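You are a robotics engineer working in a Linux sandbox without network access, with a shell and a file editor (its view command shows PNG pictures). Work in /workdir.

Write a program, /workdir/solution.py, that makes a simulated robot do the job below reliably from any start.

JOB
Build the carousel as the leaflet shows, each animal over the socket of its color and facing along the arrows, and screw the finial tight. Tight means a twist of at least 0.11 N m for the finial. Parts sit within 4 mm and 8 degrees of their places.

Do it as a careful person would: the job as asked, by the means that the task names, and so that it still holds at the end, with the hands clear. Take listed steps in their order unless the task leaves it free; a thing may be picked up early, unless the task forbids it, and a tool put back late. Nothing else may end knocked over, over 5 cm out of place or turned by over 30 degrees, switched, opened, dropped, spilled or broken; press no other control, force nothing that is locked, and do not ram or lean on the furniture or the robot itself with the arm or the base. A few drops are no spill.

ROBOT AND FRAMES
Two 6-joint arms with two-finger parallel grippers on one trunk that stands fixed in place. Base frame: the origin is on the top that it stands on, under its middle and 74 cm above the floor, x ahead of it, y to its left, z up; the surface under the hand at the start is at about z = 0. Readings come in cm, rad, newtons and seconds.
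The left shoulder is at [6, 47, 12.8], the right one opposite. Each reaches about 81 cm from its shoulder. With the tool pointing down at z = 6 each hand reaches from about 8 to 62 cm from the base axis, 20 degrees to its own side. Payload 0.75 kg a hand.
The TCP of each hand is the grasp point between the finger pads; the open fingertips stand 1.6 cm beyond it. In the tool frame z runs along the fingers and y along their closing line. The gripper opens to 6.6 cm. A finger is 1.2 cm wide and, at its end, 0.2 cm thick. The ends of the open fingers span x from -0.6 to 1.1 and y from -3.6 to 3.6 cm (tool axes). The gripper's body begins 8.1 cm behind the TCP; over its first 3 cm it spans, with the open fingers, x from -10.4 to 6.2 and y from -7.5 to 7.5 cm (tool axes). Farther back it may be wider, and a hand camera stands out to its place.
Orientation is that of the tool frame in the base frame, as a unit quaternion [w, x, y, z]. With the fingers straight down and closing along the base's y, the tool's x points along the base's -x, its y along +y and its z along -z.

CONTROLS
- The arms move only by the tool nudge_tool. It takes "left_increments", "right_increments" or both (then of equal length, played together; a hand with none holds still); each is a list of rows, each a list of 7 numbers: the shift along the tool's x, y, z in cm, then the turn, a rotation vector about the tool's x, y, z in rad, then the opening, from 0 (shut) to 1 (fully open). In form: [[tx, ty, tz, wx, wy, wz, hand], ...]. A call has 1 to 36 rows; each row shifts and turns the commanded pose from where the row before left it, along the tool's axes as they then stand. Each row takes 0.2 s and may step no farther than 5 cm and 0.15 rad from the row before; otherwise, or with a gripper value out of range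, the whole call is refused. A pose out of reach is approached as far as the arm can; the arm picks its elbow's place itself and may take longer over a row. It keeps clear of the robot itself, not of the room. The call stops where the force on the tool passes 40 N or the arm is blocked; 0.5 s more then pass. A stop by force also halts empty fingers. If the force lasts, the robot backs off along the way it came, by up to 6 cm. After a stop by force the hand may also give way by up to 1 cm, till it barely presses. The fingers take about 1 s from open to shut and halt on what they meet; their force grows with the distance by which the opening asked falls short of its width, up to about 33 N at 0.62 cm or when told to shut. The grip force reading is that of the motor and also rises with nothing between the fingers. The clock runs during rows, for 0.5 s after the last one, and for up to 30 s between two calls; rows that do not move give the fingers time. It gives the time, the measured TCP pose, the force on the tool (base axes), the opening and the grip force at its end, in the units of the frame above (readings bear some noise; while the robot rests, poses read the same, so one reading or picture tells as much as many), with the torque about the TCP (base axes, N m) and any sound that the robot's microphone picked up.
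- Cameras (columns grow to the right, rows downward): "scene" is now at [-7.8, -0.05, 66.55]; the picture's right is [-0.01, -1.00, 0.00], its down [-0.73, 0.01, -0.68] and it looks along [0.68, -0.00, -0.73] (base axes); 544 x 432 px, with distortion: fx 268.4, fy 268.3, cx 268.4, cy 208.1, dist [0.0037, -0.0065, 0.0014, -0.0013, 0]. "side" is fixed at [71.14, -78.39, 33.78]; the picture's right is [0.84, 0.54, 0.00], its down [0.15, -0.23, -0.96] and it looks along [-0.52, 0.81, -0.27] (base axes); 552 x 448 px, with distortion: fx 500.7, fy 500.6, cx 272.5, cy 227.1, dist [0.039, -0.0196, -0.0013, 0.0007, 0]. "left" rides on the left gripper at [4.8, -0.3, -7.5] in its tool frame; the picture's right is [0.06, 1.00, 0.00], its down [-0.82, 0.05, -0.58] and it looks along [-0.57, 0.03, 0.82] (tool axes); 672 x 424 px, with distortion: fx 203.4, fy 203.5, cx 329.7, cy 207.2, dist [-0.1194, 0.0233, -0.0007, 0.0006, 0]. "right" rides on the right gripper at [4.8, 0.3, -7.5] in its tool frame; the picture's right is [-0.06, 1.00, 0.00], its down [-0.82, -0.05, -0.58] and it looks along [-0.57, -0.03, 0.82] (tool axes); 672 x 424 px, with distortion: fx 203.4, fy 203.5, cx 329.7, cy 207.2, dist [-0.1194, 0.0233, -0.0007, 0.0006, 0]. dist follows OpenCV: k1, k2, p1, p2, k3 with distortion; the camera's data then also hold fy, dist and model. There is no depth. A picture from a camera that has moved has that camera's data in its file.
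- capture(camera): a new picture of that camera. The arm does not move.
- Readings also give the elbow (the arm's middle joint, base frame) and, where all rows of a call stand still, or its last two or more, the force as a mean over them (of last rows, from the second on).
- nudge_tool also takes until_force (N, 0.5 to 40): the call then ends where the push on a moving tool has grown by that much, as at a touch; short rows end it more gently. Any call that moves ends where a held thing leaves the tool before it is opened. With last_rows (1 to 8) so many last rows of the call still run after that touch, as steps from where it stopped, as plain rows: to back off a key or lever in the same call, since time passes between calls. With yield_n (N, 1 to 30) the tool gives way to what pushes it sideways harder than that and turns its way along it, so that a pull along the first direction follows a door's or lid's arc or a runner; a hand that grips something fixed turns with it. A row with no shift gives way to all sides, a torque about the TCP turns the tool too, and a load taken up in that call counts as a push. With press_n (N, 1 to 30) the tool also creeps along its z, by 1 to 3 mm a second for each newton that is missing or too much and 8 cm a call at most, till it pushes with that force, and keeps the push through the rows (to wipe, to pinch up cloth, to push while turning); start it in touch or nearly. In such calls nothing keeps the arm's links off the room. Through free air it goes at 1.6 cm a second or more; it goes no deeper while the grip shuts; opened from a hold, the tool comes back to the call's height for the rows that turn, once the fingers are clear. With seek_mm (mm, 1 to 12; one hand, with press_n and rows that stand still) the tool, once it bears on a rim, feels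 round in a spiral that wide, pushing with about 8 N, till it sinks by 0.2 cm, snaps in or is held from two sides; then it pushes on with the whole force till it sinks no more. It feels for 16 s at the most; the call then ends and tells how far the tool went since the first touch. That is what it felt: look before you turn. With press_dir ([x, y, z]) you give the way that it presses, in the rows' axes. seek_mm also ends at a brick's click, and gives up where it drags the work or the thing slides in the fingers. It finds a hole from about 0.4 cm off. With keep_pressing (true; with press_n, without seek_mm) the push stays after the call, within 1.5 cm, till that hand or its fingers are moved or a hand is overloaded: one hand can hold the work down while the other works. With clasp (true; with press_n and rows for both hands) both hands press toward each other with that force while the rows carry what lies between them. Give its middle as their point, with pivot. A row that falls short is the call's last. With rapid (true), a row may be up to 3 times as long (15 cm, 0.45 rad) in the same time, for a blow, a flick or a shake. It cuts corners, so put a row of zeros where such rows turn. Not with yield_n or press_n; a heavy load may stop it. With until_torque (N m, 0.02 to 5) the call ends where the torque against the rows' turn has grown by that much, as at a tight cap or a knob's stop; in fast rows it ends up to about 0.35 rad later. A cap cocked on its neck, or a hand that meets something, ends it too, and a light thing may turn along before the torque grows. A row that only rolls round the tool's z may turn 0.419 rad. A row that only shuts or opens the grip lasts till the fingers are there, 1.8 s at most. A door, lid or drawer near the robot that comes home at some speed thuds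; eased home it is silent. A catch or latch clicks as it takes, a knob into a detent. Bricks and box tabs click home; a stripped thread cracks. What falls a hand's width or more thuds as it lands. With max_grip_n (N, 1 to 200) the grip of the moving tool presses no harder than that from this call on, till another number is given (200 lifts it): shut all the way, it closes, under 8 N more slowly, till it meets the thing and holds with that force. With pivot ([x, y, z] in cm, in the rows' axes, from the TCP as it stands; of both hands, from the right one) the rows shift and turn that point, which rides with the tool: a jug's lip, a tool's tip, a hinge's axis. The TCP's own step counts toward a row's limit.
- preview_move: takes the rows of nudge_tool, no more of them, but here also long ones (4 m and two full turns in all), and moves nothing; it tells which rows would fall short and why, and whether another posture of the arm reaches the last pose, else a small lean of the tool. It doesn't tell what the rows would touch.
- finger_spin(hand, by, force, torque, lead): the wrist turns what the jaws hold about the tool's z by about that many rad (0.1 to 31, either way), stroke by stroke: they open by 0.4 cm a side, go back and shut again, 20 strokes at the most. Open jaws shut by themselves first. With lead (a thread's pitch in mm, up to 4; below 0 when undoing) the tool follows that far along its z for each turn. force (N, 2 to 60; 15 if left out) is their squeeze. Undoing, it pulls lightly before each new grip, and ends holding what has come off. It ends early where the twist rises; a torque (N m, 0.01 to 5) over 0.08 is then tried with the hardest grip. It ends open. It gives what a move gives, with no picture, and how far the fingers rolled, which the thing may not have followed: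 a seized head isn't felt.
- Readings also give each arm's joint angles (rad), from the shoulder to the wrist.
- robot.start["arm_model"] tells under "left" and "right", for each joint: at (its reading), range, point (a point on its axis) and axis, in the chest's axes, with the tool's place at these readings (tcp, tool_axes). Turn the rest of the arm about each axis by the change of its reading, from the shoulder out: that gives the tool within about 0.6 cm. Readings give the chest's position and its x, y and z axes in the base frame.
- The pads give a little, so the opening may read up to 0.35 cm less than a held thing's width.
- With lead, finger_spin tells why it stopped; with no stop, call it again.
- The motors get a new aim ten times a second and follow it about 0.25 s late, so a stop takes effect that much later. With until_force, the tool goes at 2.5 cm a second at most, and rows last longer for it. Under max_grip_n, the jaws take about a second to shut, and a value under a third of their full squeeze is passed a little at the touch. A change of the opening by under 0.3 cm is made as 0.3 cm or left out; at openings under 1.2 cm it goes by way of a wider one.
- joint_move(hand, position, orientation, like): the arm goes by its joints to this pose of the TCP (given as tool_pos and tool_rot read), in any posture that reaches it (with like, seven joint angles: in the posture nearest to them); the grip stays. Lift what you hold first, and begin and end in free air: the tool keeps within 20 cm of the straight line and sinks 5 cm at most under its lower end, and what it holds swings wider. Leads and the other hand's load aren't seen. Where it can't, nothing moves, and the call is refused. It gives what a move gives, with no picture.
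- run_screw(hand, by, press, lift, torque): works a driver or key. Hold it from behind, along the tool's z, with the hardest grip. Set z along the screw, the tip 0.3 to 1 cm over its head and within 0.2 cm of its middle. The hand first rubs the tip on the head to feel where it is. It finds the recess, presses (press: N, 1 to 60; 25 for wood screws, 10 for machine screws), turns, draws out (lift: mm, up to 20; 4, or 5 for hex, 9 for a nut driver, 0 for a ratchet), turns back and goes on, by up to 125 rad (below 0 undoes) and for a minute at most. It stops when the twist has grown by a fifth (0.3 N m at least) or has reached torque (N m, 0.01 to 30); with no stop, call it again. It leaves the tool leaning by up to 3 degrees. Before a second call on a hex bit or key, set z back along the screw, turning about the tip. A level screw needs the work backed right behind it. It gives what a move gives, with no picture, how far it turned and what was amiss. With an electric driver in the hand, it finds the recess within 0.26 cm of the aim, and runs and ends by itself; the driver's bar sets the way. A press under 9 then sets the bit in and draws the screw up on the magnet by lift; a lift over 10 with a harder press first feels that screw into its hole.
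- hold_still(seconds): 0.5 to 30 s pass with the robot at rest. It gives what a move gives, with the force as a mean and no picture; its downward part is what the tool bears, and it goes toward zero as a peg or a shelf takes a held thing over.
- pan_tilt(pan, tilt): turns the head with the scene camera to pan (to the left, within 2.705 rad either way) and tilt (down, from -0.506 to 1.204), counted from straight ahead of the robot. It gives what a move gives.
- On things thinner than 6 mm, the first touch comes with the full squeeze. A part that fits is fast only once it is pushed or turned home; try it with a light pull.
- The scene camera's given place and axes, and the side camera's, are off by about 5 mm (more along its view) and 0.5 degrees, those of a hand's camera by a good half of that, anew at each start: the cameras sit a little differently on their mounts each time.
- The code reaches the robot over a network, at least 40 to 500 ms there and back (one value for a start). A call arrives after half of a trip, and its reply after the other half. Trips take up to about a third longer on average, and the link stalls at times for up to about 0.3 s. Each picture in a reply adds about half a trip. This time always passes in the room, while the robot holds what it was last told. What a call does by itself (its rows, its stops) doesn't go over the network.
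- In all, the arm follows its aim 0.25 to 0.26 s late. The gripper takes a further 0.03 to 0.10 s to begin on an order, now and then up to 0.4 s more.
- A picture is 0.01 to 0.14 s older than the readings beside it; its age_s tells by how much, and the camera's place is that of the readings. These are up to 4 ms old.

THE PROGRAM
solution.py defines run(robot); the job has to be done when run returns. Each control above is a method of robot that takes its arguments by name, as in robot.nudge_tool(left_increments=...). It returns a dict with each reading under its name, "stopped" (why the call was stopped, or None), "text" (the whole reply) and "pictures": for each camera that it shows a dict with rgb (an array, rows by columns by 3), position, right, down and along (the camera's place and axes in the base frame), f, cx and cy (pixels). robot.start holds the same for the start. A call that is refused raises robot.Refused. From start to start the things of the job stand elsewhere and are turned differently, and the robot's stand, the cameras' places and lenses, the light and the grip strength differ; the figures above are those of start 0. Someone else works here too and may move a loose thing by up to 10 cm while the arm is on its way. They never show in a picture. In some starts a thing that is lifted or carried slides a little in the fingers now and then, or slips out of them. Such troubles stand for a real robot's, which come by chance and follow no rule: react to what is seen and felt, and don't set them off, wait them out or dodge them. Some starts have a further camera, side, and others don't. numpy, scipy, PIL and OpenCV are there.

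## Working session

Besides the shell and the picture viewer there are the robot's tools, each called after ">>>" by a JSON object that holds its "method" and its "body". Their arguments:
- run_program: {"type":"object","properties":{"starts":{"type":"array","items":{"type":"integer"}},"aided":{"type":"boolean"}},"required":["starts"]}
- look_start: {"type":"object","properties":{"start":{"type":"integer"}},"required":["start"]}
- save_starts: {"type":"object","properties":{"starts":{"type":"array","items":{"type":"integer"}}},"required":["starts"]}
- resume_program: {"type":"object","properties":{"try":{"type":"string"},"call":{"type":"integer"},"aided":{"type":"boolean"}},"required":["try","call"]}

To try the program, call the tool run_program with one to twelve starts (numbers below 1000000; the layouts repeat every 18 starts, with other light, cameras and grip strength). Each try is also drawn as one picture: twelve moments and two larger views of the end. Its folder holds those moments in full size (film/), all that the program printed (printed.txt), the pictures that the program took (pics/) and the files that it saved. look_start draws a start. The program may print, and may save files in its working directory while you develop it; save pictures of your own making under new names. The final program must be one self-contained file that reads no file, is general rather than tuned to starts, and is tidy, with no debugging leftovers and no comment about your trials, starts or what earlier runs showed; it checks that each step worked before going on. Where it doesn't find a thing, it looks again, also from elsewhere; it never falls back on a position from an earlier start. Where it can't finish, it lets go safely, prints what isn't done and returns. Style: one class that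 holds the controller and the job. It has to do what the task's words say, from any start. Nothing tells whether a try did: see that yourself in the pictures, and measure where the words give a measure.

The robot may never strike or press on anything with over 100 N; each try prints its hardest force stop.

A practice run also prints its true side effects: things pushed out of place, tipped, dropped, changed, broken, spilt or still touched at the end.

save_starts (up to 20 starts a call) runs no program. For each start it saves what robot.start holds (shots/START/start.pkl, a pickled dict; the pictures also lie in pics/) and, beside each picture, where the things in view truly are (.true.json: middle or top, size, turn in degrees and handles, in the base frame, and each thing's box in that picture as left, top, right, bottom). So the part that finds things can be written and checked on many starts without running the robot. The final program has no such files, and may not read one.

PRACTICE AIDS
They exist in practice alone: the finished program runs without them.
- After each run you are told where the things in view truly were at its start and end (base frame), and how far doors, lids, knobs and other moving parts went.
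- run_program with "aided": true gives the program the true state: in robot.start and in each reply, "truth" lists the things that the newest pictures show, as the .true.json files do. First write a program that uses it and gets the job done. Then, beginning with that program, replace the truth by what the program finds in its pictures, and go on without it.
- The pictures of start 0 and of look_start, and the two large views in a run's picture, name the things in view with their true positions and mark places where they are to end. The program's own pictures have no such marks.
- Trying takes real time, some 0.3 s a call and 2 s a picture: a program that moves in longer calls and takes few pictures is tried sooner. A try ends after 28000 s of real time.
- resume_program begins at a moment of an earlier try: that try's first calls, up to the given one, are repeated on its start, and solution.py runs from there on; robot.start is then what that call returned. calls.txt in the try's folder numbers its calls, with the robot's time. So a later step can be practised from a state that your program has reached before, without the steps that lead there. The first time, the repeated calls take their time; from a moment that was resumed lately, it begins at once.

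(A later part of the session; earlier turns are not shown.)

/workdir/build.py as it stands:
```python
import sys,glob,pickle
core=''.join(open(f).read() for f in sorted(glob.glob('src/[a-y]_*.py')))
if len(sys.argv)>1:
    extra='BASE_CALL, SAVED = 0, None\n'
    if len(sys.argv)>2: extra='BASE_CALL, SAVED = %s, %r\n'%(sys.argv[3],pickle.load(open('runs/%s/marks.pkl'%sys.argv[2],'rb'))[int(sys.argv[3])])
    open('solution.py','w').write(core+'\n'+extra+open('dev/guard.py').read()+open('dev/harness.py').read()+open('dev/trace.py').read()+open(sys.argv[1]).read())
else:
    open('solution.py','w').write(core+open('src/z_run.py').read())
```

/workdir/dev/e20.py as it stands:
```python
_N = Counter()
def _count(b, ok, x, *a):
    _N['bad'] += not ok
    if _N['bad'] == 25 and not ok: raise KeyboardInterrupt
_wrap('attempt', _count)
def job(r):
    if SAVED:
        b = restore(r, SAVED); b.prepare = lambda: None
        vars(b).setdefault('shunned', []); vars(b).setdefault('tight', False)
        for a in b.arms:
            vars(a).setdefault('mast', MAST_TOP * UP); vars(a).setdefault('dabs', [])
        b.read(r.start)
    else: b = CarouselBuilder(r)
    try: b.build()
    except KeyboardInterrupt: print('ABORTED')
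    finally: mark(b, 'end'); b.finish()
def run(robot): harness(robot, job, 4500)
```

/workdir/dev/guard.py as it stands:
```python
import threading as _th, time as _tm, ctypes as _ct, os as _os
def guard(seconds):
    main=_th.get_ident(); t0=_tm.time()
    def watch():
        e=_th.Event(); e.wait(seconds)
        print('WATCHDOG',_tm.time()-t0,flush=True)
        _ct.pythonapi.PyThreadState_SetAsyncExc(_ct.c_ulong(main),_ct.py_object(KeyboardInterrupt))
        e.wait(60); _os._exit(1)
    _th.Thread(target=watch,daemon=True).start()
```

```bash
cd /workdir && head -40 runs/031_start24/trace.txt | cut -c1-200; rm -rf src_031; cp -r src src_031; python3 build.py dev/e20.py
```

```text
-- pole pink call 257 t 438.6
  anchor 259  
 examine 267 pole -> pole [2.4 -14.1 1.7] lean 90
 examine 271 canopy -> canopy [9.0 -22.1 1.3] lean 0
 plan right cost 44.3 w 0.8 tilt 68 at [2.4 -14.1 1.7] lean 90 
  feel 282 [-0.4 0.5 0.0 -0.2 -0.8 -0.3] sh 0.64 w 0.66
-- pole pink call 282 t 473.3
  feel 284 [0.1 0.0 0.0 0.1 -0.2 0.2] sh 0.95 w 0.65
  platform [-172.8 0.5 -3.8] 
  mouth [-0.0 -0.1 -0.0] sh 0.71
  feel 286 [-0.0 0.0 -0.0 0.0 0.2 0.1] sh 0.88 w 0.65
  feel 292 [-0.1 -0.1 0.1 0.1 3.6 0.3] sh 0.85 w 0.65
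  enter True [-1.0 -0.6 -10.0] [-2.0 -1.0 -13.2]
  release 293 [0.67 -5.91 4.73] F [2 2 -5]
  platform [-172.8 0.5 -4.2] 
  verify pole [-0.4 -0.6 -0.4 -0.2 -0.1 0.3] sh 0.88 cov [0.64 0.92]
-- pole green call 296 t 491.0
 plan left cost 1.0 w 0.8 tilt 45 at [6.5 36.5 1.2] lean 0 
  feel 309 [-0.1 0.6 -0.1 0.2 0.5 0.2] sh 0.72 w 0.65
-- pole green call 309 t 508.3
  feel 311 [-0.0 0.2 -0.1 -0.2 0.2 -0.2] sh 0.70 w 0.65
  platform [-172.3 -0.2 -2.3] 
  mouth [-0.1 0.0 -0.0] sh 0.77
  feel 314 [0.1 -0.1 -0.2 -0.2 -0.0 -0.1] sh 0.83 w 0.65
  feel 323 [0.4 0.0 0.1 -0.2 1.0 -0.1] sh 0.82 w 0.65
  enter True [-1.0 2.6 -8.7] [-1.3 2.7 -12.5]
  release 324 [5.71 0.44 4.60] F [9 -8 -0]
  platform [-172.0 -0.5 -1.8] 
  verify pole [0.4 -0.5 -0.0 0.2 0.1 0.3] sh 0.52 cov [0.54 0.78]
-- pole yellow call 327 t 527.8
 plan left cost 0.9 w 0.8 tilt 45 at [12.5 36.5 1.2] lean 0 
  feel 335 [0.2 0.5 -0.2 0.1 0.2 0.1] sh 0.88 w 0.65
-- pole yellow call 335 t 541.6
  feel 337 [-0.1 0.2 -0.1 -0.2 -0.2 -0.2] sh 0.80 w 0.65
  platform [-172.1 -0.4 -2.1] 
  mouth [-0.0 0.0 -0.0] sh 0.91
  feel 339 [0.3 0.1 -0.0 -0.0 0.5 -0.0] sh 0.89 w 0.65
  feel 347 [0.3 0.2 0.3 -0.1 0.9 -0.1] sh 0.81 w 0.65
  enter True [-0.4 0.4 -7.2] [-1.6 0.8 -12.7]
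  release 348 [-0.73 5.40 4.73] F [8 -7 -2]
```

>>> {"method": "run_program", "body": {"starts": [38,42,41,44,47,51,53,39,36,40,45,48], "aided": true}}

```text
start 38: the program ran to its end; ended at 1632 s after 1059 calls; force stops 0; side effects: none; picture: runs/032_start38/film.png
truly, at the start (base frame, cm): brass washer middle [26.0, 17.0, 2.2], turned -90.0 degrees; carousel platform middle [43.5, 26.5, 2.7], turned -70.0 degrees; column drum middle [46.3, 11.8, 3.0], turned -66.0 degrees; column drum middle [51.0, 5.9, 3.0], turned -54.0 degrees; striped canopy middle [43.5, -17.5, 3.3], turned -90.0 degrees; crown ring middle [47.2, -39.2, 0.6], turned -114.0 degrees; carousel pole middle [29.0, 41.0, 5.8], turned -90.0 degrees; short bead middle [26.3, -18.8, 1.8], turned 93.0 degrees; wooden duck middle [18.3, -21.3, 0.8], turned 93.0 degrees; carousel pole middle [35.0, 41.0, 5.8], turned -90.0 degrees; long bead middle [29.3, -36.1, 2.6], turned -19.0 degrees; wooden whale middle [30.1, 18.7, 2.8], turned 93.0 degrees; carousel pole middle [41.0, 41.0, 5.8], turned -90.0 degrees; short bead middle [54.6, -38.8, 0.6], turned -92.0 degrees; wooden rabbit middle [17.1, 29.8, 2.0], turned -64.0 degrees; carousel pole middle [47.0, 41.0, 5.8], turned -90.0 degrees
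truly, at the end (base frame, cm): brass washer middle [34.5, 4.6, 3.6], turned 162.0 degrees; carousel platform middle [34.6, 4.6, 5.3], turned -106.0 degrees; column drum middle [34.5, 4.6, 8.6], turned -27.0 degrees; column drum middle [34.5, 4.6, 12.2], turned -22.0 degrees; striped canopy middle [34.5, 4.6, 16.1], turned -39.0 degrees; crown ring middle [34.5, 4.6, 18.8], turned -132.0 degrees; carousel pole middle [33.0, -1.0, 9.2], turned 168.0 degrees; short bead middle [29.0, 6.3, 6.6], turned -151.0 degrees; wooden duck middle [29.0, 6.2, 9.1], turned -101.0 degrees; carousel pole middle [40.2, 3.0, 9.2], turned -100.0 degrees; long bead middle [36.1, 10.1, 7.4], turned 135.0 degrees; wooden whale middle [33.1, -1.0, 10.4], turned -16.0 degrees; carousel pole middle [36.1, 10.0, 9.2], turned -27.0 degrees; short bead middle [40.1, 3.0, 6.6], turned -82.0 degrees; wooden rabbit middle [40.2, 2.8, 9.2], turned 73.0 degrees; carousel pole middle [29.0, 6.2, 9.2], turned -159.0 degrees
Setback: the left arm stopped: short of its goal
Setback: the short bead does not go in
Setback: the short bead does not go in
The carousel is built, and the finial is tight.
calls 1059 clock 1632.2 cpu 57

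start 42: the program ran to its end; ended at 1815 s after 1055 calls; force stops 0; side effects: none; picture: runs/032_start42/film.png
truly, at the start (base frame, cm): brass washer middle [26.0, 12.0, 2.2], turned -90.0 degrees; carousel platform middle [43.5, 21.5, 2.7], turned -70.0 degrees; column drum middle [49.1, 5.4, 3.0], turned -13.0 degrees; column drum middle [48.5, -0.6, 3.0], turned 0.0 degrees; striped canopy middle [43.5, -22.5, 3.3], turned -90.0 degrees; crown ring middle [36.8, -43.3, 1.3], turned 20.0 degrees; carousel pole middle [29.0, 36.0, 5.8], turned -90.0 degrees; short bead middle [30.6, -31.3, 1.8], turned -4.0 degrees; wooden duck middle [20.0, -12.2, 0.8], turned -64.0 degrees; carousel pole middle [35.0, 36.0, 5.8], turned -90.0 degrees; long bead middle [20.4, -31.9, 1.4], turned 81.0 degrees; wooden whale middle [26.9, 43.9, 0.8], turned -21.0 degrees; carousel pole middle [41.0, 36.0, 5.8], turned -90.0 degrees; wooden rabbit middle [17.9, 13.0, 2.0], turned 12.0 degrees; carousel pole middle [47.0, 36.0, 5.8], turned -90.0 degrees; long bead middle [36.4, -34.1, 2.6], turned 109.0 degrees
truly, at the end (base frame, cm): brass washer middle [34.5, -0.7, 3.6], turned -15.0 degrees; carousel platform middle [34.5, -0.7, 5.3], turned 178.0 degrees; column drum middle [34.5, -0.7, 8.6], turned 35.0 degrees; column drum middle [34.5, -0.7, 12.2], turned 27.0 degrees; striped canopy middle [34.5, -0.7, 16.1], turned -161.0 degrees; crown ring middle [34.5, -0.7, 18.8], turned 135.0 degrees; carousel pole middle [28.9, -0.4, 9.2], turned -86.0 degrees; short bead middle [34.7, 5.0, 6.6], turned -123.0 degrees; wooden duck middle [34.7, 5.0, 9.1], turned 178.0 degrees; carousel pole middle [34.3, -6.5, 9.2], turned 0.0 degrees; long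 bead middle [28.8, -0.5, 7.4], turned -85.0 degrees; wooden whale middle [28.9, -0.4, 10.4], turned -90.0 degrees; carousel pole middle [40.3, -0.9, 9.2], turned -108.0 degrees; short bead middle [34.3, -6.5, 6.6], turned 75.0 degrees; wooden rabbit middle [34.2, -6.5, 9.2], turned -1.0 degrees; carousel pole middle [34.8, 5.0, 9.2], turned -159.0 degrees
Setback: the platform does not go in
Setback: the pole does not go in
Setback: the short bead does not go in
The carousel is built, and the finial is tight.
calls 1055 clock 1814.9 cpu 61

start 41: the program ran to its end; ended at 1758 s after 1068 calls; force stops 0; side effects: none; picture: runs/032_start41/film.png
truly, at the start (base frame, cm): brass washer middle [26.0, 17.0, 2.2], turned -90.0 degrees; carousel platform middle [43.5, 26.5, 2.7], turned -70.0 degrees; column drum middle [50.4, 3.4, 3.0], turned -112.0 degrees; column drum middle [51.1, 9.3, 3.0], turned -76.0 degrees; striped canopy middle [43.5, -17.5, 3.3], turned -90.0 degrees; crown ring middle [54.3, -34.6, 1.2], turned 71.0 degrees; carousel pole middle [29.0, 41.0, 5.8], turned -90.0 degrees; short bead middle [19.2, -25.9, 0.6], turned -157.0 degrees; wooden duck middle [30.9, -40.0, 0.8], turned -31.0 degrees; carousel pole middle [35.0, 41.0, 5.8], turned -90.0 degrees; long bead middle [23.8, -10.5, 2.6], turned -63.0 degrees; wooden whale middle [16.3, -7.2, 1.6], turned -32.0 degrees; carousel pole middle [41.0, 41.0, 5.8], turned -90.0 degrees; short bead middle [39.2, -36.1, 1.8], turned -85.0 degrees; wooden rabbit middle [19.7, 41.1, 2.0], turned -14.0 degrees; carousel pole middle [47.0, 41.0, 5.8], turned -90.0 degrees
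truly, at the end (base frame, cm): brass washer middle [34.6, 4.5, 3.6], turned 164.0 degrees; carousel platform middle [34.6, 4.5, 5.3], turned 167.0 degrees; column drum middle [34.6, 4.5, 8.6], turned -80.0 degrees; column drum middle [34.6, 4.5, 12.2], turned -21.0 degrees; striped canopy middle [34.6, 4.5, 16.1], turned -114.0 degrees; crown ring middle [34.6, 4.5, 18.8], turned 145.0 degrees; carousel pole middle [28.9, 6.0, 9.2], turned -110.0 degrees; short bead middle [35.9, 10.1, 6.6], turned 11.0 degrees; wooden duck middle [35.9, 10.1, 9.1], turned 168.0 degrees; carousel pole middle [33.3, -1.1, 9.2], turned -7.0 degrees; long bead middle [28.9, 5.9, 7.4], turned -40.0 degrees; wooden whale middle [28.8, 6.0, 10.4], turned -102.0 degrees; carousel pole middle [40.2, 3.2, 9.2], turned -118.0 degrees; short bead middle [33.3, -1.1, 6.6], turned -134.0 degrees; wooden rabbit middle [33.2, -1.1, 9.2], turned -15.0 degrees; carousel pole middle [35.9, 10.1, 9.2], turned 114.0 degrees
Setback: the teal drum does not go in
Setback: the crown ring does not go in
Setback: the crown ring does not go in
The carousel is built, and the finial is tight.
calls 1068 clock 1757.7 cpu 55

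start 44: the program ran to its end; ended at 1973 s after 1267 calls; force stops 0; side effects: none; picture: runs/032_start44/film.png
truly, at the start (base frame, cm): brass washer middle [26.0, 17.0, 2.2], turned -90.0 degrees; carousel platform middle [43.5, 26.5, 2.7], turned -70.0 degrees; column drum middle [47.5, -1.1, 3.0], turned -5.0 degrees; column drum middle [50.7, 10.7, 3.0], turned -44.0 degrees; striped canopy middle [43.5, -17.5, 3.3], turned -90.0 degrees; crown ring middle [54.8, -37.2, 1.3], turned 81.0 degrees; carousel pole middle [29.0, 41.0, 5.8], turned -90.0 degrees; short bead middle [10.0, -32.4, 0.6], turned 122.0 degrees; wooden duck middle [19.1, -5.9, 1.9], turned 144.0 degrees; carousel pole middle [35.0, 41.0, 5.8], turned -90.0 degrees; long bead middle [26.5, -37.4, 2.6], turned 41.0 degrees; wooden whale middle [19.8, 32.8, 1.6], turned 6.0 degrees; carousel pole middle [41.0, 41.0, 5.8], turned -90.0 degrees; short bead middle [35.6, -36.4, 1.8], turned 141.0 degrees; wooden rabbit middle [27.8, 29.4, 3.2], turned -101.0 degrees; carousel pole middle [47.0, 41.0, 5.8], turned -90.0 degrees
truly, at the end (base frame, cm): brass washer middle [34.3, 4.6, 3.6], turned 166.0 degrees; carousel platform middle [34.3, 4.6, 5.3], turned -172.0 degrees; column drum middle [34.4, 4.6, 8.6], turned 50.0 degrees; column drum middle [34.4, 4.6, 12.2], turned -5.0 degrees; striped canopy middle [34.3, 4.5, 16.1], turned -147.0 degrees; crown ring middle [34.3, 4.5, 18.8], turned -124.0 degrees; carousel pole middle [28.6, 3.8, 9.2], turned -96.0 degrees; short bead middle [33.6, 10.3, 6.6], turned -138.0 degrees; wooden duck middle [33.6, 10.4, 9.1], turned -171.0 degrees; carousel pole middle [35.1, -1.1, 9.2], turned 19.0 degrees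; long bead middle [28.6, 3.8, 7.4], turned -55.0 degrees; wooden whale middle [28.6, 3.8, 10.4], turned -81.0 degrees; carousel pole middle [40.2, 5.4, 9.2], turned 136.0 degrees; short bead middle [35.2, -1.1, 6.6], turned -119.0 degrees; wooden rabbit middle [35.1, -1.1, 9.2], turned 9.0 degrees; carousel pole middle [33.7, 10.4, 9.2], turned -36.0 degrees
Setback: the platform does not go in
Setback: the rabbit does not go in
Setback: the snail does not go in
Setback: the snail does not go in
Setback: the snail does not go in
Setback: the snail does not go in
Setback: the snail does not show in its place
 straighten snail 910 [-1.3 -0.9 -0.5 -0.0 0.0 -6.5]
Setback: the rabbit does not show in its place
 straighten rabbit 932 [1.6 -0.2 1.4 0.0 -0.0 -5.5]
The carousel is built, and the finial is tight.
calls 1267 clock 1973.3 cpu 58

start 47: the program ran to its end; ended at 1675 s after 1054 calls; force stops 0; side effects: none; picture: runs/032_start47/film.png
truly, at the start (base frame, cm): brass washer middle [21.0, 12.0, 2.2], turned -90.0 degrees; carousel platform middle [38.5, 21.5, 2.7], turned -70.0 degrees; column drum middle [44.5, -9.1, 3.0], turned -27.0 degrees; column drum middle [46.9, 6.6, 3.0], turned 167.0 degrees; striped canopy middle [38.5, -22.5, 3.3], turned -90.0 degrees; crown ring middle [47.5, -38.6, 1.8], turned 35.0 degrees; carousel pole middle [24.0, 36.0, 5.8], turned -90.0 degrees; short bead middle [11.2, -16.2, 0.6], turned -178.0 degrees; wooden duck middle [25.6, -27.1, 3.1], turned 8.0 degrees; carousel pole middle [30.0, 36.0, 5.8], turned -90.0 degrees; long bead middle [23.5, -33.1, 2.6], turned -134.0 degrees; wooden whale middle [15.7, -0.2, 1.6], turned -100.0 degrees; carousel pole middle [36.0, 36.0, 5.8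], turned -90.0 degrees; short bead middle [34.1, -34.7, 1.8], turned 26.0 degrees; wooden rabbit middle [11.2, 9.6, 2.0], turned 112.0 degrees; carousel pole middle [42.0, 36.0, 5.8], turned -90.0 degrees
truly, at the end (base frame, cm): brass washer middle [29.3, -0.6, 3.6], turned -25.0 degrees; carousel platform middle [29.2, -0.6, 5.3], turned 178.0 degrees; column drum middle [29.2, -0.6, 8.6], turned -47.0 degrees; column drum middle [29.2, -0.6, 12.2], turned 156.0 degrees; striped canopy middle [29.2, -0.6, 16.1], turned -109.0 degrees; crown ring middle [29.2, -0.6, 18.8], turned 22.0 degrees; carousel pole middle [23.4, -0.4, 9.2], turned -7.0 degrees; short bead middle [29.5, 5.1, 6.6], turned -161.0 degrees; wooden duck middle [29.5, 5.2, 9.1], turned 177.0 degrees; carousel pole middle [29.0, -6.4, 9.2], turned 12.0 degrees; long bead middle [23.5, -0.4, 7.4], turned 60.0 degrees; wooden whale middle [23.4, -0.4, 10.4], turned -93.0 degrees; carousel pole middle [35.0, -0.8, 9.2], turned -90.0 degrees; short bead middle [29.0, -6.4, 6.6], turned 141.0 degrees; wooden rabbit middle [28.9, -6.4, 9.2], turned -3.0 degrees; carousel pole middle [29.5, 5.2, 9.2], turned -124.0 degrees
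Setback: the left arm stopped: short of its goal
Setback: the pole does not go in
Setback: the short bead does not go in
The carousel is built, and the finial is tight.
calls 1054 clock 1675.2 cpu 49

start 51: the program ran to its end; ended at 2095 s after 1219 calls; force stops 0; side effects: none; picture: runs/032_start51/film.png
truly, at the start (base frame, cm): brass washer middle [26.0, 17.0, 2.2], turned -90.0 degrees; carousel platform middle [43.5, 26.5, 2.7], turned -70.0 degrees; column drum middle [50.2, -5.4, 3.0], turned 39.0 degrees; column drum middle [46.7, 11.2, 3.0], turned -128.0 degrees; striped canopy middle [43.5, -17.5, 3.3], turned -90.0 degrees; crown ring middle [36.5, -38.8, 1.3], turned -1.0 degrees; carousel pole middle [29.0, 41.0, 5.8], turned -90.0 degrees; short bead middle [15.5, -35.2, 0.6], turned -24.0 degrees; wooden duck middle [29.2, -30.0, 3.1], turned 144.0 degrees; carousel pole middle [35.0, 41.0, 5.8], turned -90.0 degrees; long bead middle [22.8, -25.9, 2.6], turned -101.0 degrees; wooden whale middle [20.1, 7.0, 0.8], turned 93.0 degrees; carousel pole middle [41.0, 41.0, 5.8], turned -90.0 degrees; short bead middle [36.3, -29.9, 1.8], turned 165.0 degrees; wooden rabbit middle [25.0, 23.8, 3.2], turned -130.0 degrees; carousel pole middle [47.0, 41.0, 5.8], turned -90.0 degrees
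truly, at the end (base frame, cm): brass washer middle [34.5, 4.8, 3.6], turned 168.0 degrees; carousel platform middle [34.5, 4.7, 5.3], turned -178.0 degrees; column drum middle [34.5, 4.7, 8.6], turned 85.0 degrees; column drum middle [34.5, 4.7, 12.2], turned -52.0 degrees; striped canopy middle [34.5, 4.8, 16.1], turned -36.0 degrees; crown ring middle [34.5, 4.8, 18.8], turned -161.0 degrees; carousel pole middle [28.5, 4.4, 9.2], turned -167.0 degrees; short bead middle [34.3, 10.4, 6.6], turned 99.0 degrees; wooden duck middle [34.3, 10.4, 9.1], turned -172.0 degrees; carousel pole middle [34.7, -1.1, 9.2], turned 15.0 degrees; long bead middle [28.6, 4.5, 7.4], turned 146.0 degrees; wooden whale middle [28.5, 4.3, 10.4], turned -88.0 degrees; carousel pole middle [40.2, 5.0, 9.2], turned -104.0 degrees; short bead middle [34.7, -1.1, 6.6], turned 32.0 degrees; wooden rabbit middle [34.7, -1.1, 9.2], turned 1.0 degrees; carousel pole middle [34.3, 10.5, 9.2], turned 115.0 degrees
Setback: the long bead does not go in
Setback: the left arm stopped: stopped in row 5 (left hand): the held thing left the tool; the commanded pose is now the measured one
Setback: the left arm stopped: stopped in row 5 (left hand): the held thing left the tool; the commanded pose is now the measured one
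Setback: the whale does not go in
Setback: the whale does not show in its place
 straighten whale 874 [1.8 0.2 -0.5 0.0 0.0 -5.8]
The carousel is built, and the finial is tight.
calls 1219 clock 2094.7 cpu 74

start 53: the program ran to its end; ended at 2040 s after 1203 calls; force stops 0; side effects: none; picture: runs/032_start53/film.png
truly, at the start (base frame, cm): brass washer middle [26.0, 17.0, 2.2], turned -90.0 degrees; carousel platform middle [43.5, 26.5, 2.7], turned -70.0 degrees; column drum middle [51.0, -3.0, 3.0], turned 44.0 degrees; column drum middle [46.0, 6.0, 3.0], turned 9.0 degrees; striped canopy middle [43.5, -17.5, 3.3], turned -90.0 degrees; crown ring middle [51.7, -34.5, 1.8], turned 127.0 degrees; carousel pole middle [29.0, 41.0, 5.8], turned -90.0 degrees; short bead middle [22.6, -29.0, 1.8], turned -9.0 degrees; wooden duck middle [20.4, -38.2, 1.9], turned 139.0 degrees; carousel pole middle [35.0, 41.0, 5.8], turned -90.0 degrees; long bead middle [16.6, -30.7, 1.4], turned -174.0 degrees; wooden whale middle [35.1, 44.5, 2.8], turned -14.0 degrees; carousel pole middle [41.0, 41.0, 5.8], turned -90.0 degrees; short bead middle [35.3, -31.4, 1.8], turned -110.0 degrees; wooden rabbit middle [24.6, 30.9, 3.2], turned 133.0 degrees; carousel pole middle [47.0, 41.0, 5.8], turned -90.0 degrees
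truly, at the end (base frame, cm): brass washer middle [34.6, 4.6, 3.6], turned 155.0 degrees; carousel platform middle [34.7, 4.6, 5.3], turned 156.0 degrees; column drum middle [34.7, 4.5, 8.6], turned 44.0 degrees; column drum middle [34.7, 4.5, 12.2], turned 59.0 degrees; striped canopy middle [34.7, 4.5, 16.1], turned -149.0 degrees; crown ring middle [34.7, 4.5, 18.8], turned -171.0 degrees; carousel pole middle [29.5, 6.8, 9.2], turned 156.0 degrees; short bead middle [37.0, 9.8, 6.6], turned 75.0 degrees; wooden duck middle [37.0, 9.8, 9.1], turned 157.0 degrees; carousel pole middle [32.4, -0.7, 9.2], turned -10.0 degrees; long bead middle [39.9, 2.3, 7.4], turned 102.0 degrees; wooden whale middle [29.5, 6.8, 10.4], turned -114.0 degrees; carousel pole middle [39.9, 2.3, 9.2], turned -132.0 degrees; short bead middle [32.3, -0.8, 6.6], turned 156.0 degrees; wooden rabbit middle [32.2, -0.7, 9.2], turned -25.0 degrees; carousel pole middle [37.0, 9.9, 9.2], turned -158.0 degrees
Setback: the teal drum does not go in
Setback: the short bead does not go in
Setback: the short bead does not go in
Setback: the short bead does not go in
Setback: the snail does not go in
Setback: the snail does not go in
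The carousel is built, and the finial is tight.
calls 1203 clock 2040.0 cpu 59

start 39: the program ran to its end; ended at 1978 s after 1048 calls; force stops 0; side effects: none; picture: runs/032_start39/film.png
truly, at the start (base frame, cm): brass washer middle [26.0, 17.0, 2.2], turned -90.0 degrees; carousel platform middle [42.1, 25.1, 2.7], turned 93.0 degrees; column drum middle [52.3, -4.6, 3.0], turned 87.0 degrees; column drum middle [48.5, 3.5, 3.0], turned -96.0 degrees; striped canopy middle [43.5, -17.5, 3.3], turned -90.0 degrees; crown ring middle [46.9, -32.5, 1.8], turned -18.0 degrees; carousel pole middle [29.0, 41.0, 5.8], turned -90.0 degrees; short bead middle [16.9, -30.9, 0.6], turned 179.0 degrees; wooden duck middle [31.0, -30.1, 3.1], turned 169.0 degrees; carousel pole middle [35.0, 41.0, 5.8], turned -90.0 degrees; long bead middle [22.8, -27.3, 2.6], turned -139.0 degrees; wooden whale middle [20.8, -1.9, 1.6], turned 71.0 degrees; carousel pole middle [41.0, 41.0, 5.8], turned -90.0 degrees; short bead middle [41.9, -34.0, 1.8], turned -19.0 degrees; wooden rabbit middle [19.2, 41.1, 2.0], turned -133.0 degrees; carousel pole middle [47.0, 41.0, 5.8], turned -90.0 degrees
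truly, at the end (base frame, cm): brass washer middle [34.5, 4.7, 3.6], turned -19.0 degrees; carousel platform middle [34.5, 4.7, 5.3], turned 8.0 degrees; column drum middle [34.5, 4.7, 8.6], turned 133.0 degrees; column drum middle [34.4, 4.7, 12.2], turned -47.0 degrees; striped canopy middle [34.5, 4.7, 16.1], turned -106.0 degrees; crown ring middle [34.4, 4.7, 18.8], turned -25.0 degrees; carousel pole middle [40.2, 5.5, 9.2], turned 109.0 degrees; short bead middle [35.3, -0.9, 6.6], turned -44.0 degrees; wooden duck middle [35.4, -0.9, 9.1], turned 7.0 degrees; carousel pole middle [33.7, 10.5, 9.2], turned 16.0 degrees; long bead middle [28.8, 3.9, 7.4], turned -49.0 degrees; wooden whale middle [40.3, 5.5, 10.4], turned 98.0 degrees; carousel pole middle [28.8, 3.8, 9.2], turned -27.0 degrees; short bead middle [33.7, 10.4, 6.6], turned -85.0 degrees; wooden rabbit middle [33.8, 10.5, 9.2], turned -172.0 degrees; carousel pole middle [35.3, -0.9, 9.2], turned -128.0 degrees
Setback: the yellow drum does not go in
Setback: the left arm stopped: short of its goal
Setback: the duck does not show in its place
 straighten duck 636 [-0.4 1.7 1.0 0.0 -0.0 -5.7]
The carousel is built, and the finial is tight.
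calls 1048 clock 1978.1 cpu 59

start 36: the program ran to its end; ended at 1703 s after 1117 calls; force stops 0; side effects: none; picture: runs/032_start36/film.png
truly, at the start (base frame, cm): brass washer middle [26.0, 17.0, 2.2], turned -90.0 degrees; carousel platform middle [43.5, 26.5, 2.7], turned -70.0 degrees; column drum middle [51.8, 1.9, 3.0], turned 95.0 degrees; column drum middle [49.9, -2.6, 3.0], turned 5.0 degrees; striped canopy middle [40.7, -16.7, 3.3], turned 7.0 degrees; crown ring middle [54.5, -30.6, 1.2], turned 152.0 degrees; carousel pole middle [29.0, 41.0, 5.8], turned -90.0 degrees; short bead middle [24.3, -23.7, 1.8], turned -170.0 degrees; wooden duck middle [32.6, -35.2, 3.1], turned -50.0 degrees; carousel pole middle [35.0, 41.0, 5.8], turned -90.0 degrees; long bead middle [21.1, -7.0, 1.4], turned 125.0 degrees; wooden whale middle [29.5, 30.0, 2.8], turned 101.0 degrees; carousel pole middle [41.0, 41.0, 5.8], turned -90.0 degrees; short bead middle [46.8, -36.1, 1.8], turned -2.0 degrees; wooden rabbit middle [24.6, 39.3, 3.2], turned 97.0 degrees; carousel pole middle [47.0, 41.0, 5.8], turned -90.0 degrees
truly, at the end (base frame, cm): brass washer middle [34.6, 4.7, 3.6], turned 167.0 degrees; carousel platform middle [34.5, 4.7, 5.3], turned 180.0 degrees; column drum middle [34.5, 4.7, 8.6], turned 83.0 degrees; column drum middle [34.5, 4.7, 12.2], turned 1.0 degrees; striped canopy middle [34.5, 4.7, 16.1], turned -41.0 degrees; crown ring middle [34.5, 4.7, 18.8], turned -171.0 degrees; carousel pole middle [28.6, 4.6, 9.2], turned 99.0 degrees; short bead middle [34.6, 10.5, 6.6], turned -111.0 degrees; wooden duck middle [34.6, 10.4, 9.1], turned 179.0 degrees; carousel pole middle [34.5, -1.1, 9.2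], turned -166.0 degrees; long bead middle [28.7, 4.6, 7.4], turned 148.0 degrees; wooden whale middle [28.6, 4.6, 10.4], turned -88.0 degrees; carousel pole middle [40.3, 4.6, 9.2], turned 131.0 degrees; short bead middle [34.6, -1.1, 6.6], turned -84.0 degrees; wooden rabbit middle [34.5, -1.2, 9.2], turned -2.0 degrees; carousel pole middle [34.5, 10.5, 9.2], turned 133.0 degrees
Setback: the pole does not show in its place
Setback: the fingers have missed the short bead
Setback: the canopy does not go in
The carousel is built, and the finial is tight.
calls 1117 clock 1702.7 cpu 58

start 40: the program ran to its end; ended at 1718 s after 1055 calls; force stops 0; side effects: none; picture: runs/032_start40/film.png
truly, at the start (base frame, cm): brass washer middle [26.0, 17.0, 2.2], turned -90.0 degrees; carousel platform middle [43.5, 26.5, 2.7], turned -70.0 degrees; column drum middle [51.5, 1.5, 3.0], turned 163.0 degrees; column drum middle [49.2, 9.0, 3.0], turned -90.0 degrees; striped canopy middle [43.5, -17.5, 3.3], turned -90.0 degrees; crown ring middle [42.8, -32.8, 1.8], turned 177.0 degrees; carousel pole middle [29.0, 41.0, 5.8], turned -90.0 degrees; short bead middle [18.0, -9.4, 0.6], turned 19.0 degrees; wooden duck middle [30.7, -28.0, 3.1], turned 24.0 degrees; carousel pole middle [35.0, 41.0, 5.8], turned -90.0 degrees; long bead middle [26.2, -20.3, 2.6], turned 179.0 degrees; wooden whale middle [18.0, 14.6, 1.6], turned -119.0 degrees; carousel pole middle [41.0, 41.0, 5.8], turned -90.0 degrees; short bead middle [37.7, -29.3, 1.8], turned 21.0 degrees; wooden rabbit middle [26.3, 50.2, 0.8], turned -177.0 degrees; carousel pole middle [47.0, 41.0, 5.8], turned -90.0 degrees
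truly, at the end (base frame, cm): brass washer middle [34.5, 4.8, 3.6], turned 167.0 degrees; carousel platform middle [34.5, 4.8, 5.3], turned 170.0 degrees; column drum middle [34.5, 4.8, 8.6], turned -153.0 degrees; column drum middle [34.5, 4.8, 12.2], turned -63.0 degrees; striped canopy middle [34.5, 4.8, 16.1], turned -33.0 degrees; crown ring middle [34.5, 4.8, 18.8], turned 125.0 degrees; carousel pole middle [28.8, 5.8, 9.2], turned 79.0 degrees; short bead middle [35.5, 10.6, 6.6], turned 4.0 degrees; wooden duck middle [35.5, 10.5, 9.1], turned 170.0 degrees; carousel pole middle [33.5, -0.9, 9.2], turned -145.0 degrees; long bead middle [28.8, 5.8, 7.4], turned -121.0 degrees; wooden whale middle [28.8, 5.8, 10.4], turned -100.0 degrees; carousel pole middle [40.2, 3.8, 9.2], turned -129.0 degrees; short bead middle [33.5, -0.9, 6.6], turned -93.0 degrees; wooden rabbit middle [33.5, -0.9, 9.2], turned -11.0 degrees; carousel pole middle [35.5, 10.5, 9.2], turned -42.0 degrees
Setback: the short bead does not go in
Setback: the crown ring does not go in
The carousel is built, and the finial is tight.
calls 1055 clock 1717.9 cpu 56

start 45: the program ran to its end; ended at 2141 s after 1137 calls; force stops 0; side effects: none; picture: runs/032_start45/film.png
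truly, at the start (base frame, cm): brass washer middle [21.0, 12.0, 2.2], turned -90.0 degrees; carousel platform middle [38.5, 21.5, 2.7], turned -70.0 degrees; column drum middle [46.9, -7.2, 3.0], turned 162.0 degrees; column drum middle [44.1, 5.4, 3.0], turned -90.0 degrees; striped canopy middle [38.5, -22.5, 3.3], turned -90.0 degrees; crown ring middle [46.4, -40.3, 1.8], turned 48.0 degrees; carousel pole middle [24.0, 36.0, 5.8], turned -90.0 degrees; short bead middle [15.1, -9.9, 0.6], turned -91.0 degrees; wooden duck middle [28.6, -38.3, 3.1], turned -117.0 degrees; carousel pole middle [30.0, 36.0, 5.8], turned -90.0 degrees; long bead middle [17.7, -5.7, 2.6], turned -118.0 degrees; wooden whale middle [15.2, 1.8, 1.6], turned -52.0 degrees; carousel pole middle [36.0, 36.0, 5.8], turned -90.0 degrees; short bead middle [40.9, -33.9, 1.8], turned 91.0 degrees; wooden rabbit middle [21.7, 32.0, 3.2], turned 16.0 degrees; carousel pole middle [42.0, 36.0, 5.8], turned -90.0 degrees
truly, at the end (base frame, cm): brass washer middle [29.4, -0.7, 3.6], turned -39.0 degrees; carousel platform middle [29.4, -0.7, 5.3], turned 162.0 degrees; column drum middle [29.4, -0.7, 8.6], turned 138.0 degrees; column drum middle [29.5, -0.7, 12.2], turned -68.0 degrees; striped canopy middle [29.5, -0.7, 16.1], turned 16.0 degrees; crown ring middle [29.5, -0.7, 18.8], turned 56.0 degrees; carousel pole middle [23.9, 1.0, 9.2], turned -19.0 degrees; short bead middle [31.3, 4.9, 6.6], turned -27.0 degrees; wooden duck middle [31.3, 4.9, 9.1], turned 162.0 degrees; carousel pole middle [27.6, -6.2, 9.2], turned -11.0 degrees; long bead middle [34.9, -2.5, 7.4], turned -70.0 degrees; wooden whale middle [24.0, 0.9, 10.4], turned -109.0 degrees; carousel pole middle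 [34.9, -2.5, 9.2], turned -108.0 degrees; short bead middle [27.6, -6.1, 6.6], turned 168.0 degrees; wooden rabbit middle [27.6, -6.2, 9.2], turned -18.0 degrees; carousel pole middle [31.3, 4.9, 9.2], turned -63.0 degrees
Setback: the left arm stopped: short of its goal
Setback: the rabbit does not go in
Setback: the duck does not go in
Setback: the finial does not show in its place
The carousel is built, and the finial is tight.
calls 1137 clock 2141.0 cpu 58

start 48: the program ran to its end; ended at 1843 s after 1136 calls; force stops 3, the hardest at 51 N; side effects: none; picture: runs/032_start48/film.png
truly, at the start (base frame, cm): brass washer middle [26.0, 17.0, 2.2], turned -90.0 degrees; carousel platform middle [40.2, 26.5, 2.7], turned -83.0 degrees; column drum middle [46.7, 4.0, 3.0], turned 52.0 degrees; column drum middle [47.5, 9.8, 3.0], turned -157.0 degrees; striped canopy middle [43.5, -17.5, 3.3], turned -90.0 degrees; crown ring middle [49.2, -34.7, 1.8], turned 22.0 degrees; carousel pole middle [29.0, 41.0, 5.8], turned -90.0 degrees; short bead middle [23.4, -30.8, 1.8], turned -177.0 degrees; wooden duck middle [21.0, -20.2, 2.5], turned -36.0 degrees; carousel pole middle [35.0, 41.0, 5.8], turned -90.0 degrees; long bead middle [16.8, -14.8, 1.4], turned 52.0 degrees; wooden whale middle [18.6, 28.3, 1.6], turned -89.0 degrees; carousel pole middle [41.0, 41.0, 5.8], turned -90.0 degrees; short bead middle [38.1, -32.0, 1.8], turned -90.0 degrees; wooden rabbit middle [18.8, 10.5, 2.0], turned 128.0 degrees; carousel pole middle [47.0, 41.0, 5.8], turned -90.0 degrees
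truly, at the end (base frame, cm): brass washer middle [34.6, 4.6, 3.6], turned 166.0 degrees; carousel platform middle [34.5, 4.7, 5.3], turned -10.0 degrees; column drum middle [34.5, 4.7, 8.6], turned 121.0 degrees; column drum middle [34.5, 4.7, 12.2], turned -104.0 degrees; striped canopy middle [34.5, 4.7, 16.1], turned -139.0 degrees; crown ring middle [34.5, 4.7, 18.8], turned 108.0 degrees; carousel pole middle [40.3, 3.7, 9.2], turned 105.0 degrees; short bead middle [33.6, -1.0, 6.6], turned -36.0 degrees; wooden duck middle [33.6, -0.9, 9.1], turned -11.0 degrees; carousel pole middle [35.5, 10.4, 9.2], turned -2.0 degrees; long bead middle [40.3, 3.7, 7.4], turned 45.0 degrees; wooden whale middle [40.4, 3.7, 10.4], turned 81.0 degrees; carousel pole middle [28.8, 5.7, 9.2], turned -46.0 degrees; short bead middle [35.5, 10.3, 6.6], turned 164.0 degrees; wooden rabbit middle [35.6, 10.3, 9.2], turned 172.0 degrees; carousel pole middle [33.5, -1.0, 9.2], turned -147.0 degrees
Setback: the short bead does not go in
Setback: the right arm stopped: stopped in row 2 (right hand): the force on the tool passed its limit at 50 N (the readings are from after the stop); the commanded pose is now the measured one
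Setback: the right arm stopped: stopped in row 2 (right hand): the force on the tool passed its limit at 51 N (the readings are from after the stop); the commanded pose is now the measured one
Setback: the right arm stopped: stopped in row 2 (right hand): the force on the tool passed its limit at 50 N (the readings are from after the stop); the commanded pose is now the measured one
Setback: the crown ring does not go in
Setback: the crown ring does not go in
The carousel is built, and the finial is tight.
calls 1136 clock 1842.6 cpu 56
```

```bash
cd /workdir && f(){ grep -v "  platform" runs/032_start$1/trace.txt | grep -B$3 -A$4 "$2" | cut -c1-190; echo ==========; }; f 48 "passed its limit" 7 3; f 51 "left the tool" 8 9; f 45 "finial does not show" 8 30
```

```text
  feel 590 [-0.0 -0.0 0.0 -0.0 0.4 0.1] sh 0.60 w 1.51
  enter True [2.1 0.6 -2.0] [-1.3 0.3 -5.7] [-1.7 0.2 -10.9]
  release 591 [0.93 5.28 7.42] F [0 -1 3]
  verify rabbit [-1.3 2.7 0.1 0.0 -0.1 -0.3] sh 0.81 cov [0.54 0.74]
-- duck yellow call 594 t 961.9
 sweep 595
 plan right cost 7.3 w 1.6 tilt 22 at [-12.8 -24.8 0.9] lean 27 
Setback: the right arm stopped: stopped in row 2 (right hand): the force on the tool passed its limit at 50 N (the readings are from after the stop); the commanded pose is now the measured o
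  anchor 602 stopped in row 2 (right hand): the force on the tool passed its limit  
-- duck yellow call 603 t 979.6
 sweep 604
 plan right cost 7.6 w 1.6 tilt 0 at [-12.8 -24.8 0.9] lean 27 rest [-20.5 -15.5 0.0]
Setback: the right arm stopped: stopped in row 2 (right hand): the force on the tool passed its limit at 51 N (the readings are from after the stop); the commanded pose is now the measured o
  anchor 608 stopped in row 2 (right hand): the force on the tool passed its limit  
-- duck yellow call 609 t 986.5
 sweep 610
 plan right cost 7.6 w 1.6 tilt 0 at [-12.8 -24.8 0.9] lean 27 rest [-20.5 -15.5 0.0]
Setback: the right arm stopped: stopped in row 2 (right hand): the force on the tool passed its limit at 50 N (the readings are from after the stop); the commanded pose is now the measured o
  anchor 614 stopped in row 2 (right hand): the force on the tool passed its limit  
-- duck yellow call 615 t 997.4
 sweep 616
 plan right cost 7.6 w 1.6 tilt 45 at [-12.8 -24.8 0.9] lean 27 rest [-20.5 -21.5 0.0]
==========
  enter True [-1.7 -0.2 0.4] [-0.4 -0.6 -6.2] [-0.7 0.2 -13.0]
  release 715 [5.79 0.20 8.98] F [1 0 3]
  verify snail [1.3 1.3 1.7 0.2 0.2 0.2] sh 0.81 cov [0.52 0.74]
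-- whale blue call 718 t 1239.8
 sweep 719
  anchor 720  
 examine 727 whale -> whale [-12.9 2.7 0.8] lean 90
 plan left cost 12.1 w 5.2 tilt 52 at [-12.9 2.7 0.8] lean 90 
Setback: the left arm stopped: stopped in row 5 (left hand): the held thing left the tool; the commanded pose is now the measured one
  anchor 736  
-- whale blue call 737 t 1278.1
 sweep 738
 examine 744 whale -> None [-13.0 3.0 3.0] lean 0
 sweep 747
 examine 755 whale -> whale [-18.5 5.1 2.8] lean 171
 plan left cost 40.2 w 5.2 tilt 135 at [-18.5 5.1 2.8] lean 171 rest [-1.0 23.5 2.0]
Setback: the left arm stopped: stopped in row 5 (left hand): the held thing left the tool; the commanded pose is now the measured one
  anchor 765  
-- whale blue call 766 t 1333.7
 sweep 767
 examine 773 whale -> None [-18.4 5.2 3.0] lean 0
 examine 777 whale -> whale [-14.5 -0.4 0.8] lean 90
 plan left cost 10.9 w 5.2 tilt 38 at [-14.5 -0.4 0.8] lean 90 
  feel 792 [0.7 0.6 -0.6 -0.0 -1.6 0.6] sh 0.60 w 4.83
-- whale blue call 792 t 1378.4
  feel 794 [0.2 0.1 -0.4 0.4 2.1 0.2] sh 0.62 w 4.83
==========
  mouth [-0.9 -3.9 0.6] sh 0.67
  feel 864 [0.3 0.1 -0.4 -0.0 0.4 -0.0] sh 0.68 w 2.79
  enter True [-1.2 0.1 1.7] [-0.2 -0.1 4.4]
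  release 872 [-0.11 -0.40 20.80] F [3 5 -1]
  verify finial [0.0 -0.0 0.0 0.0 0.0 0.0] sh 0.00 cov [1.00 0.00]
  verify finial [0.0 -0.0 0.0 0.0 0.0 0.0] sh 0.00 cov [1.00 0.00]
  verify finial [0.0 -0.0 0.0 0.0 0.0 0.0] sh 0.00 cov [1.00 0.00]
 examine 885 finial -> None [-0.1 -0.4 20.4] lean 0
Setback: the finial does not show in its place
-- finial None call 886 t 1654.7
 sweep 887
  anchor 888  
 examine 892 finial -> finial [-22.3 -8.7 0.0] lean 0
 plan right cost 2.2 w 2.9 tilt 15 at [-22.3 -8.7 0.0] lean 0 
  feel 900 [-0.5 0.6 -1.7 -0.0 1.0 0.0] sh 0.92 w 2.78
-- finial None call 900 t 1678.4
  feel 902 [0.0 0.0 -0.1 -0.0 0.1 -0.0] sh 0.90 w 2.78
  mouth [-0.5 -4.1 0.5] sh 0.63
  feel 904 [-0.0 0.0 -0.1 -0.0 -0.3 -0.0] sh 0.88 w 2.78
  enter True [-0.1 -1.6 3.2] [2.2 -2.5 9.7] [-0.6 0.3 2.7] [0.3 0.7 1.2]
  release 924 [-0.02 -0.34 20.47] F [6 15 -5]
  verify finial [-0.2 0.8 2.2 0.1 0.0 -1.3] sh 0.87 cov [1.00 0.95]
-- tighten call 927 t 1729.4
  anchor 928  
  finial 930 [-0.17 -0.36 20.46] gap 0.93 Tz 0.00
  finial 936 [-0.15 -0.40 20.46] gap 0.89 Tz 0.08
  finial 946 [-0.07 -0.04 20.43] gap 0.85 Tz 0.11
  finial 952 [-0.09 -0.05 20.38] gap 0.81 Tz 0.13
  finial 962 [-0.22 -0.17 20.36] gap 0.78 Tz 0.13
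  finial 969 [-0.17 -0.36 20.32] gap 0.73 Tz 0.08
  finial 975 [-0.16 -0.37 20.30] gap 0.69 Tz 0.07
  finial 985 [-0.16 -0.36 20.24] gap 0.65 Tz 0.10
  finial 995 [-0.16 -0.34 20.20] gap 0.63 Tz 0.11
  finial 1005 [-0.17 -0.35 20.17] gap 0.58 Tz 0.09
  finial 1014 [-0.20 -0.22 20.16] gap 0.53 Tz 0.12
  finial 1022 [-0.16 -0.31 20.11] gap 0.51 Tz 0.09
  finial 1028 [-0.13 -0.31 20.09] gap 0.46 Tz 0.08
  finial 1038 [-0.15 -0.31 20.04] gap 0.43 Tz 0.08
  finial 1044 [-0.15 -0.33 19.99] gap 0.34 Tz 0.06
==========
```

```bash
cd /workdir && f(){ grep -v "  platform" runs/032_start$1/trace.txt | grep -B$3 -A$4 "$2" | cut -c1-190; echo ==========; }; for s in 38 47 39 45; do f $s "short of its" 4 4; done; f 36 "pole does not show" 9 5; f 36 "have missed" 4 5;  for s in 38 51; do grep "verify duck" runs/032_start$s/trace.txt; done; cat t27.py
```

```text
  anchor 1  
Setback: the left arm stopped: short of its goal
  anchor 4  
  anchor 6  
-- washer None call 48 t 89.2
 sweep 49
==========
  anchor 1  
Setback: the left arm stopped: short of its goal
  anchor 4  
  anchor 6  
-- washer None call 47 t 89.7
 plan left cost 4.3 w 3.2 tilt 15 at [-8.5 12.5 2.0] lean 0 
==========
-- rabbit pink call 524 t 986.0
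  anchor 527  
 examine 531 rabbit -> rabbit [-15.5 36.6 0.0] lean 0
 plan left cost 10.2 w 1.6 tilt 52 at [-15.5 36.6 0.0] lean 0 rest [0.5 23.5 1.2]
Setback: the left arm stopped: short of its goal
  anchor 533  
-- rabbit pink call 534 t 1007.6
 plan left cost 12.2 w 1.6 tilt 52 at [-15.5 36.6 0.0] lean 0 rest [0.5 23.5 1.2]
  feel 542 [-0.7 0.7 0.0 0.1 -1.1 0.1] sh 0.75 w 1.51
==========
  anchor 1  
Setback: the left arm stopped: short of its goal
  anchor 4  
  anchor 6  
-- washer None call 48 t 102.4
 sweep 49
==========
  mouth [0.4 0.1 0.0] sh 0.90
  feel 322 [0.2 0.0 0.5 -0.0 0.8 -0.0] sh 0.71 w 0.67
  feel 332 [-0.2 -0.1 0.6 -0.0 -0.5 -0.0] sh 0.78 w 0.67
  enter True [-1.1 0.7 -6.8] [-1.7 1.2 -11.8]
  release 333 [-0.20 5.41 4.88] F [5 -10 -1]
  verify pole [0.0 0.0 0.0 0.0 0.0 0.0] sh 0.00 cov [0.49 0.00]
  verify pole [-0.3 -0.5 0.0 -0.1 0.0 0.0] sh 0.16 cov [0.60 0.32]
  verify pole [0.7 -0.3 1.5 -0.1 0.0 0.1] sh 0.10 cov [0.79 0.92]
 examine 344 pole -> pole [-4.2 4.1 5.0] lean 90
Setback: the pole does not show in its place
-- pole yellow call 345 t 519.2
 sweep 346
 plan left cost 30.0 w 0.8 tilt 82 at [-4.2 4.1 5.0] lean 90 
  feel 355 [-0.7 0.4 0.1 -0.0 -1.3 -0.0] sh 0.76 w 0.67
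-- pole yellow call 355 t 531.6
==========
  verify short bead [1.8 -0.6 0.9 -0.0 -0.0 0.7] sh 0.95 cov [0.37 0.63]
-- short bead pink call 417 t 619.9
 sweep 418
 plan right cost 2.1 w 1.9 tilt 15 at [12.2 -40.7 1.4] lean 0 
Setback: the fingers have missed the short bead
-- short bead pink call 427 t 633.8
 sweep 428
 examine 434 short bead -> None [12.2 -40.7 1.4] lean 0
 examine 438 short bead -> short bead [5.1 -38.7 1.3] lean 0
 examine 442 duck -> duck [-2.0 -39.8 1.3] lean 0
==========
  verify duck [-1.0 -0.5 0.7 -0.3 -0.1 4.0] sh 0.71 cov [0.70 1.00]
  verify duck [-1.1 -0.5 0.9 0.0 0.1 3.6] sh 0.89 cov [0.60 0.99]
  verify duck [-5.4 0.9 1.6 -0.2 -0.2 0.4] sh 0.67 cov [0.60 0.86]
  verify duck [0.3 0.2 1.5 0.0 0.1 4.9] sh 0.66 cov [0.67 0.93]
# log listing: python3 t27.py RUN a b
import pickle,sys,numpy as np
from scipy.spatial.transform import Rotation as R
np.set_printoptions(precision=2,suppress=True,linewidth=200)
st,log=pickle.load(open('runs/%s/log.pkl'%sys.argv[1],'rb')); base=int(sys.argv[4]) if len(sys.argv)>4 else 0
for i,(n,k,x) in enumerate(log,1+base):
    if not int(sys.argv[2])<=i<=int(sys.argv[3]): continue
    if isinstance(x,str): print(i,n,x); continue
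    if n=='capture': print(i,'capture',k); continue
    h='left' if 'left_increments' in k or k.get('hand')=='left' else 'right'
    print(i,n[:6],h[0],len(k.get(h+'_increments',[])),'t%.0f'%x['clock'],np.array(x[h+'_tool_pos']),'F',np.array(x[h+'_force']).round(0),'T',np.array(x[h+'_torque']),'w %.2f g %.0f'%(x[h+'_width'],x[h+'_finger_force']),x['stopped'] or '',x.get('sound',''), x['text'][:150] if 'out of' in x['text'] or 'short' in x['text'] else '')
```

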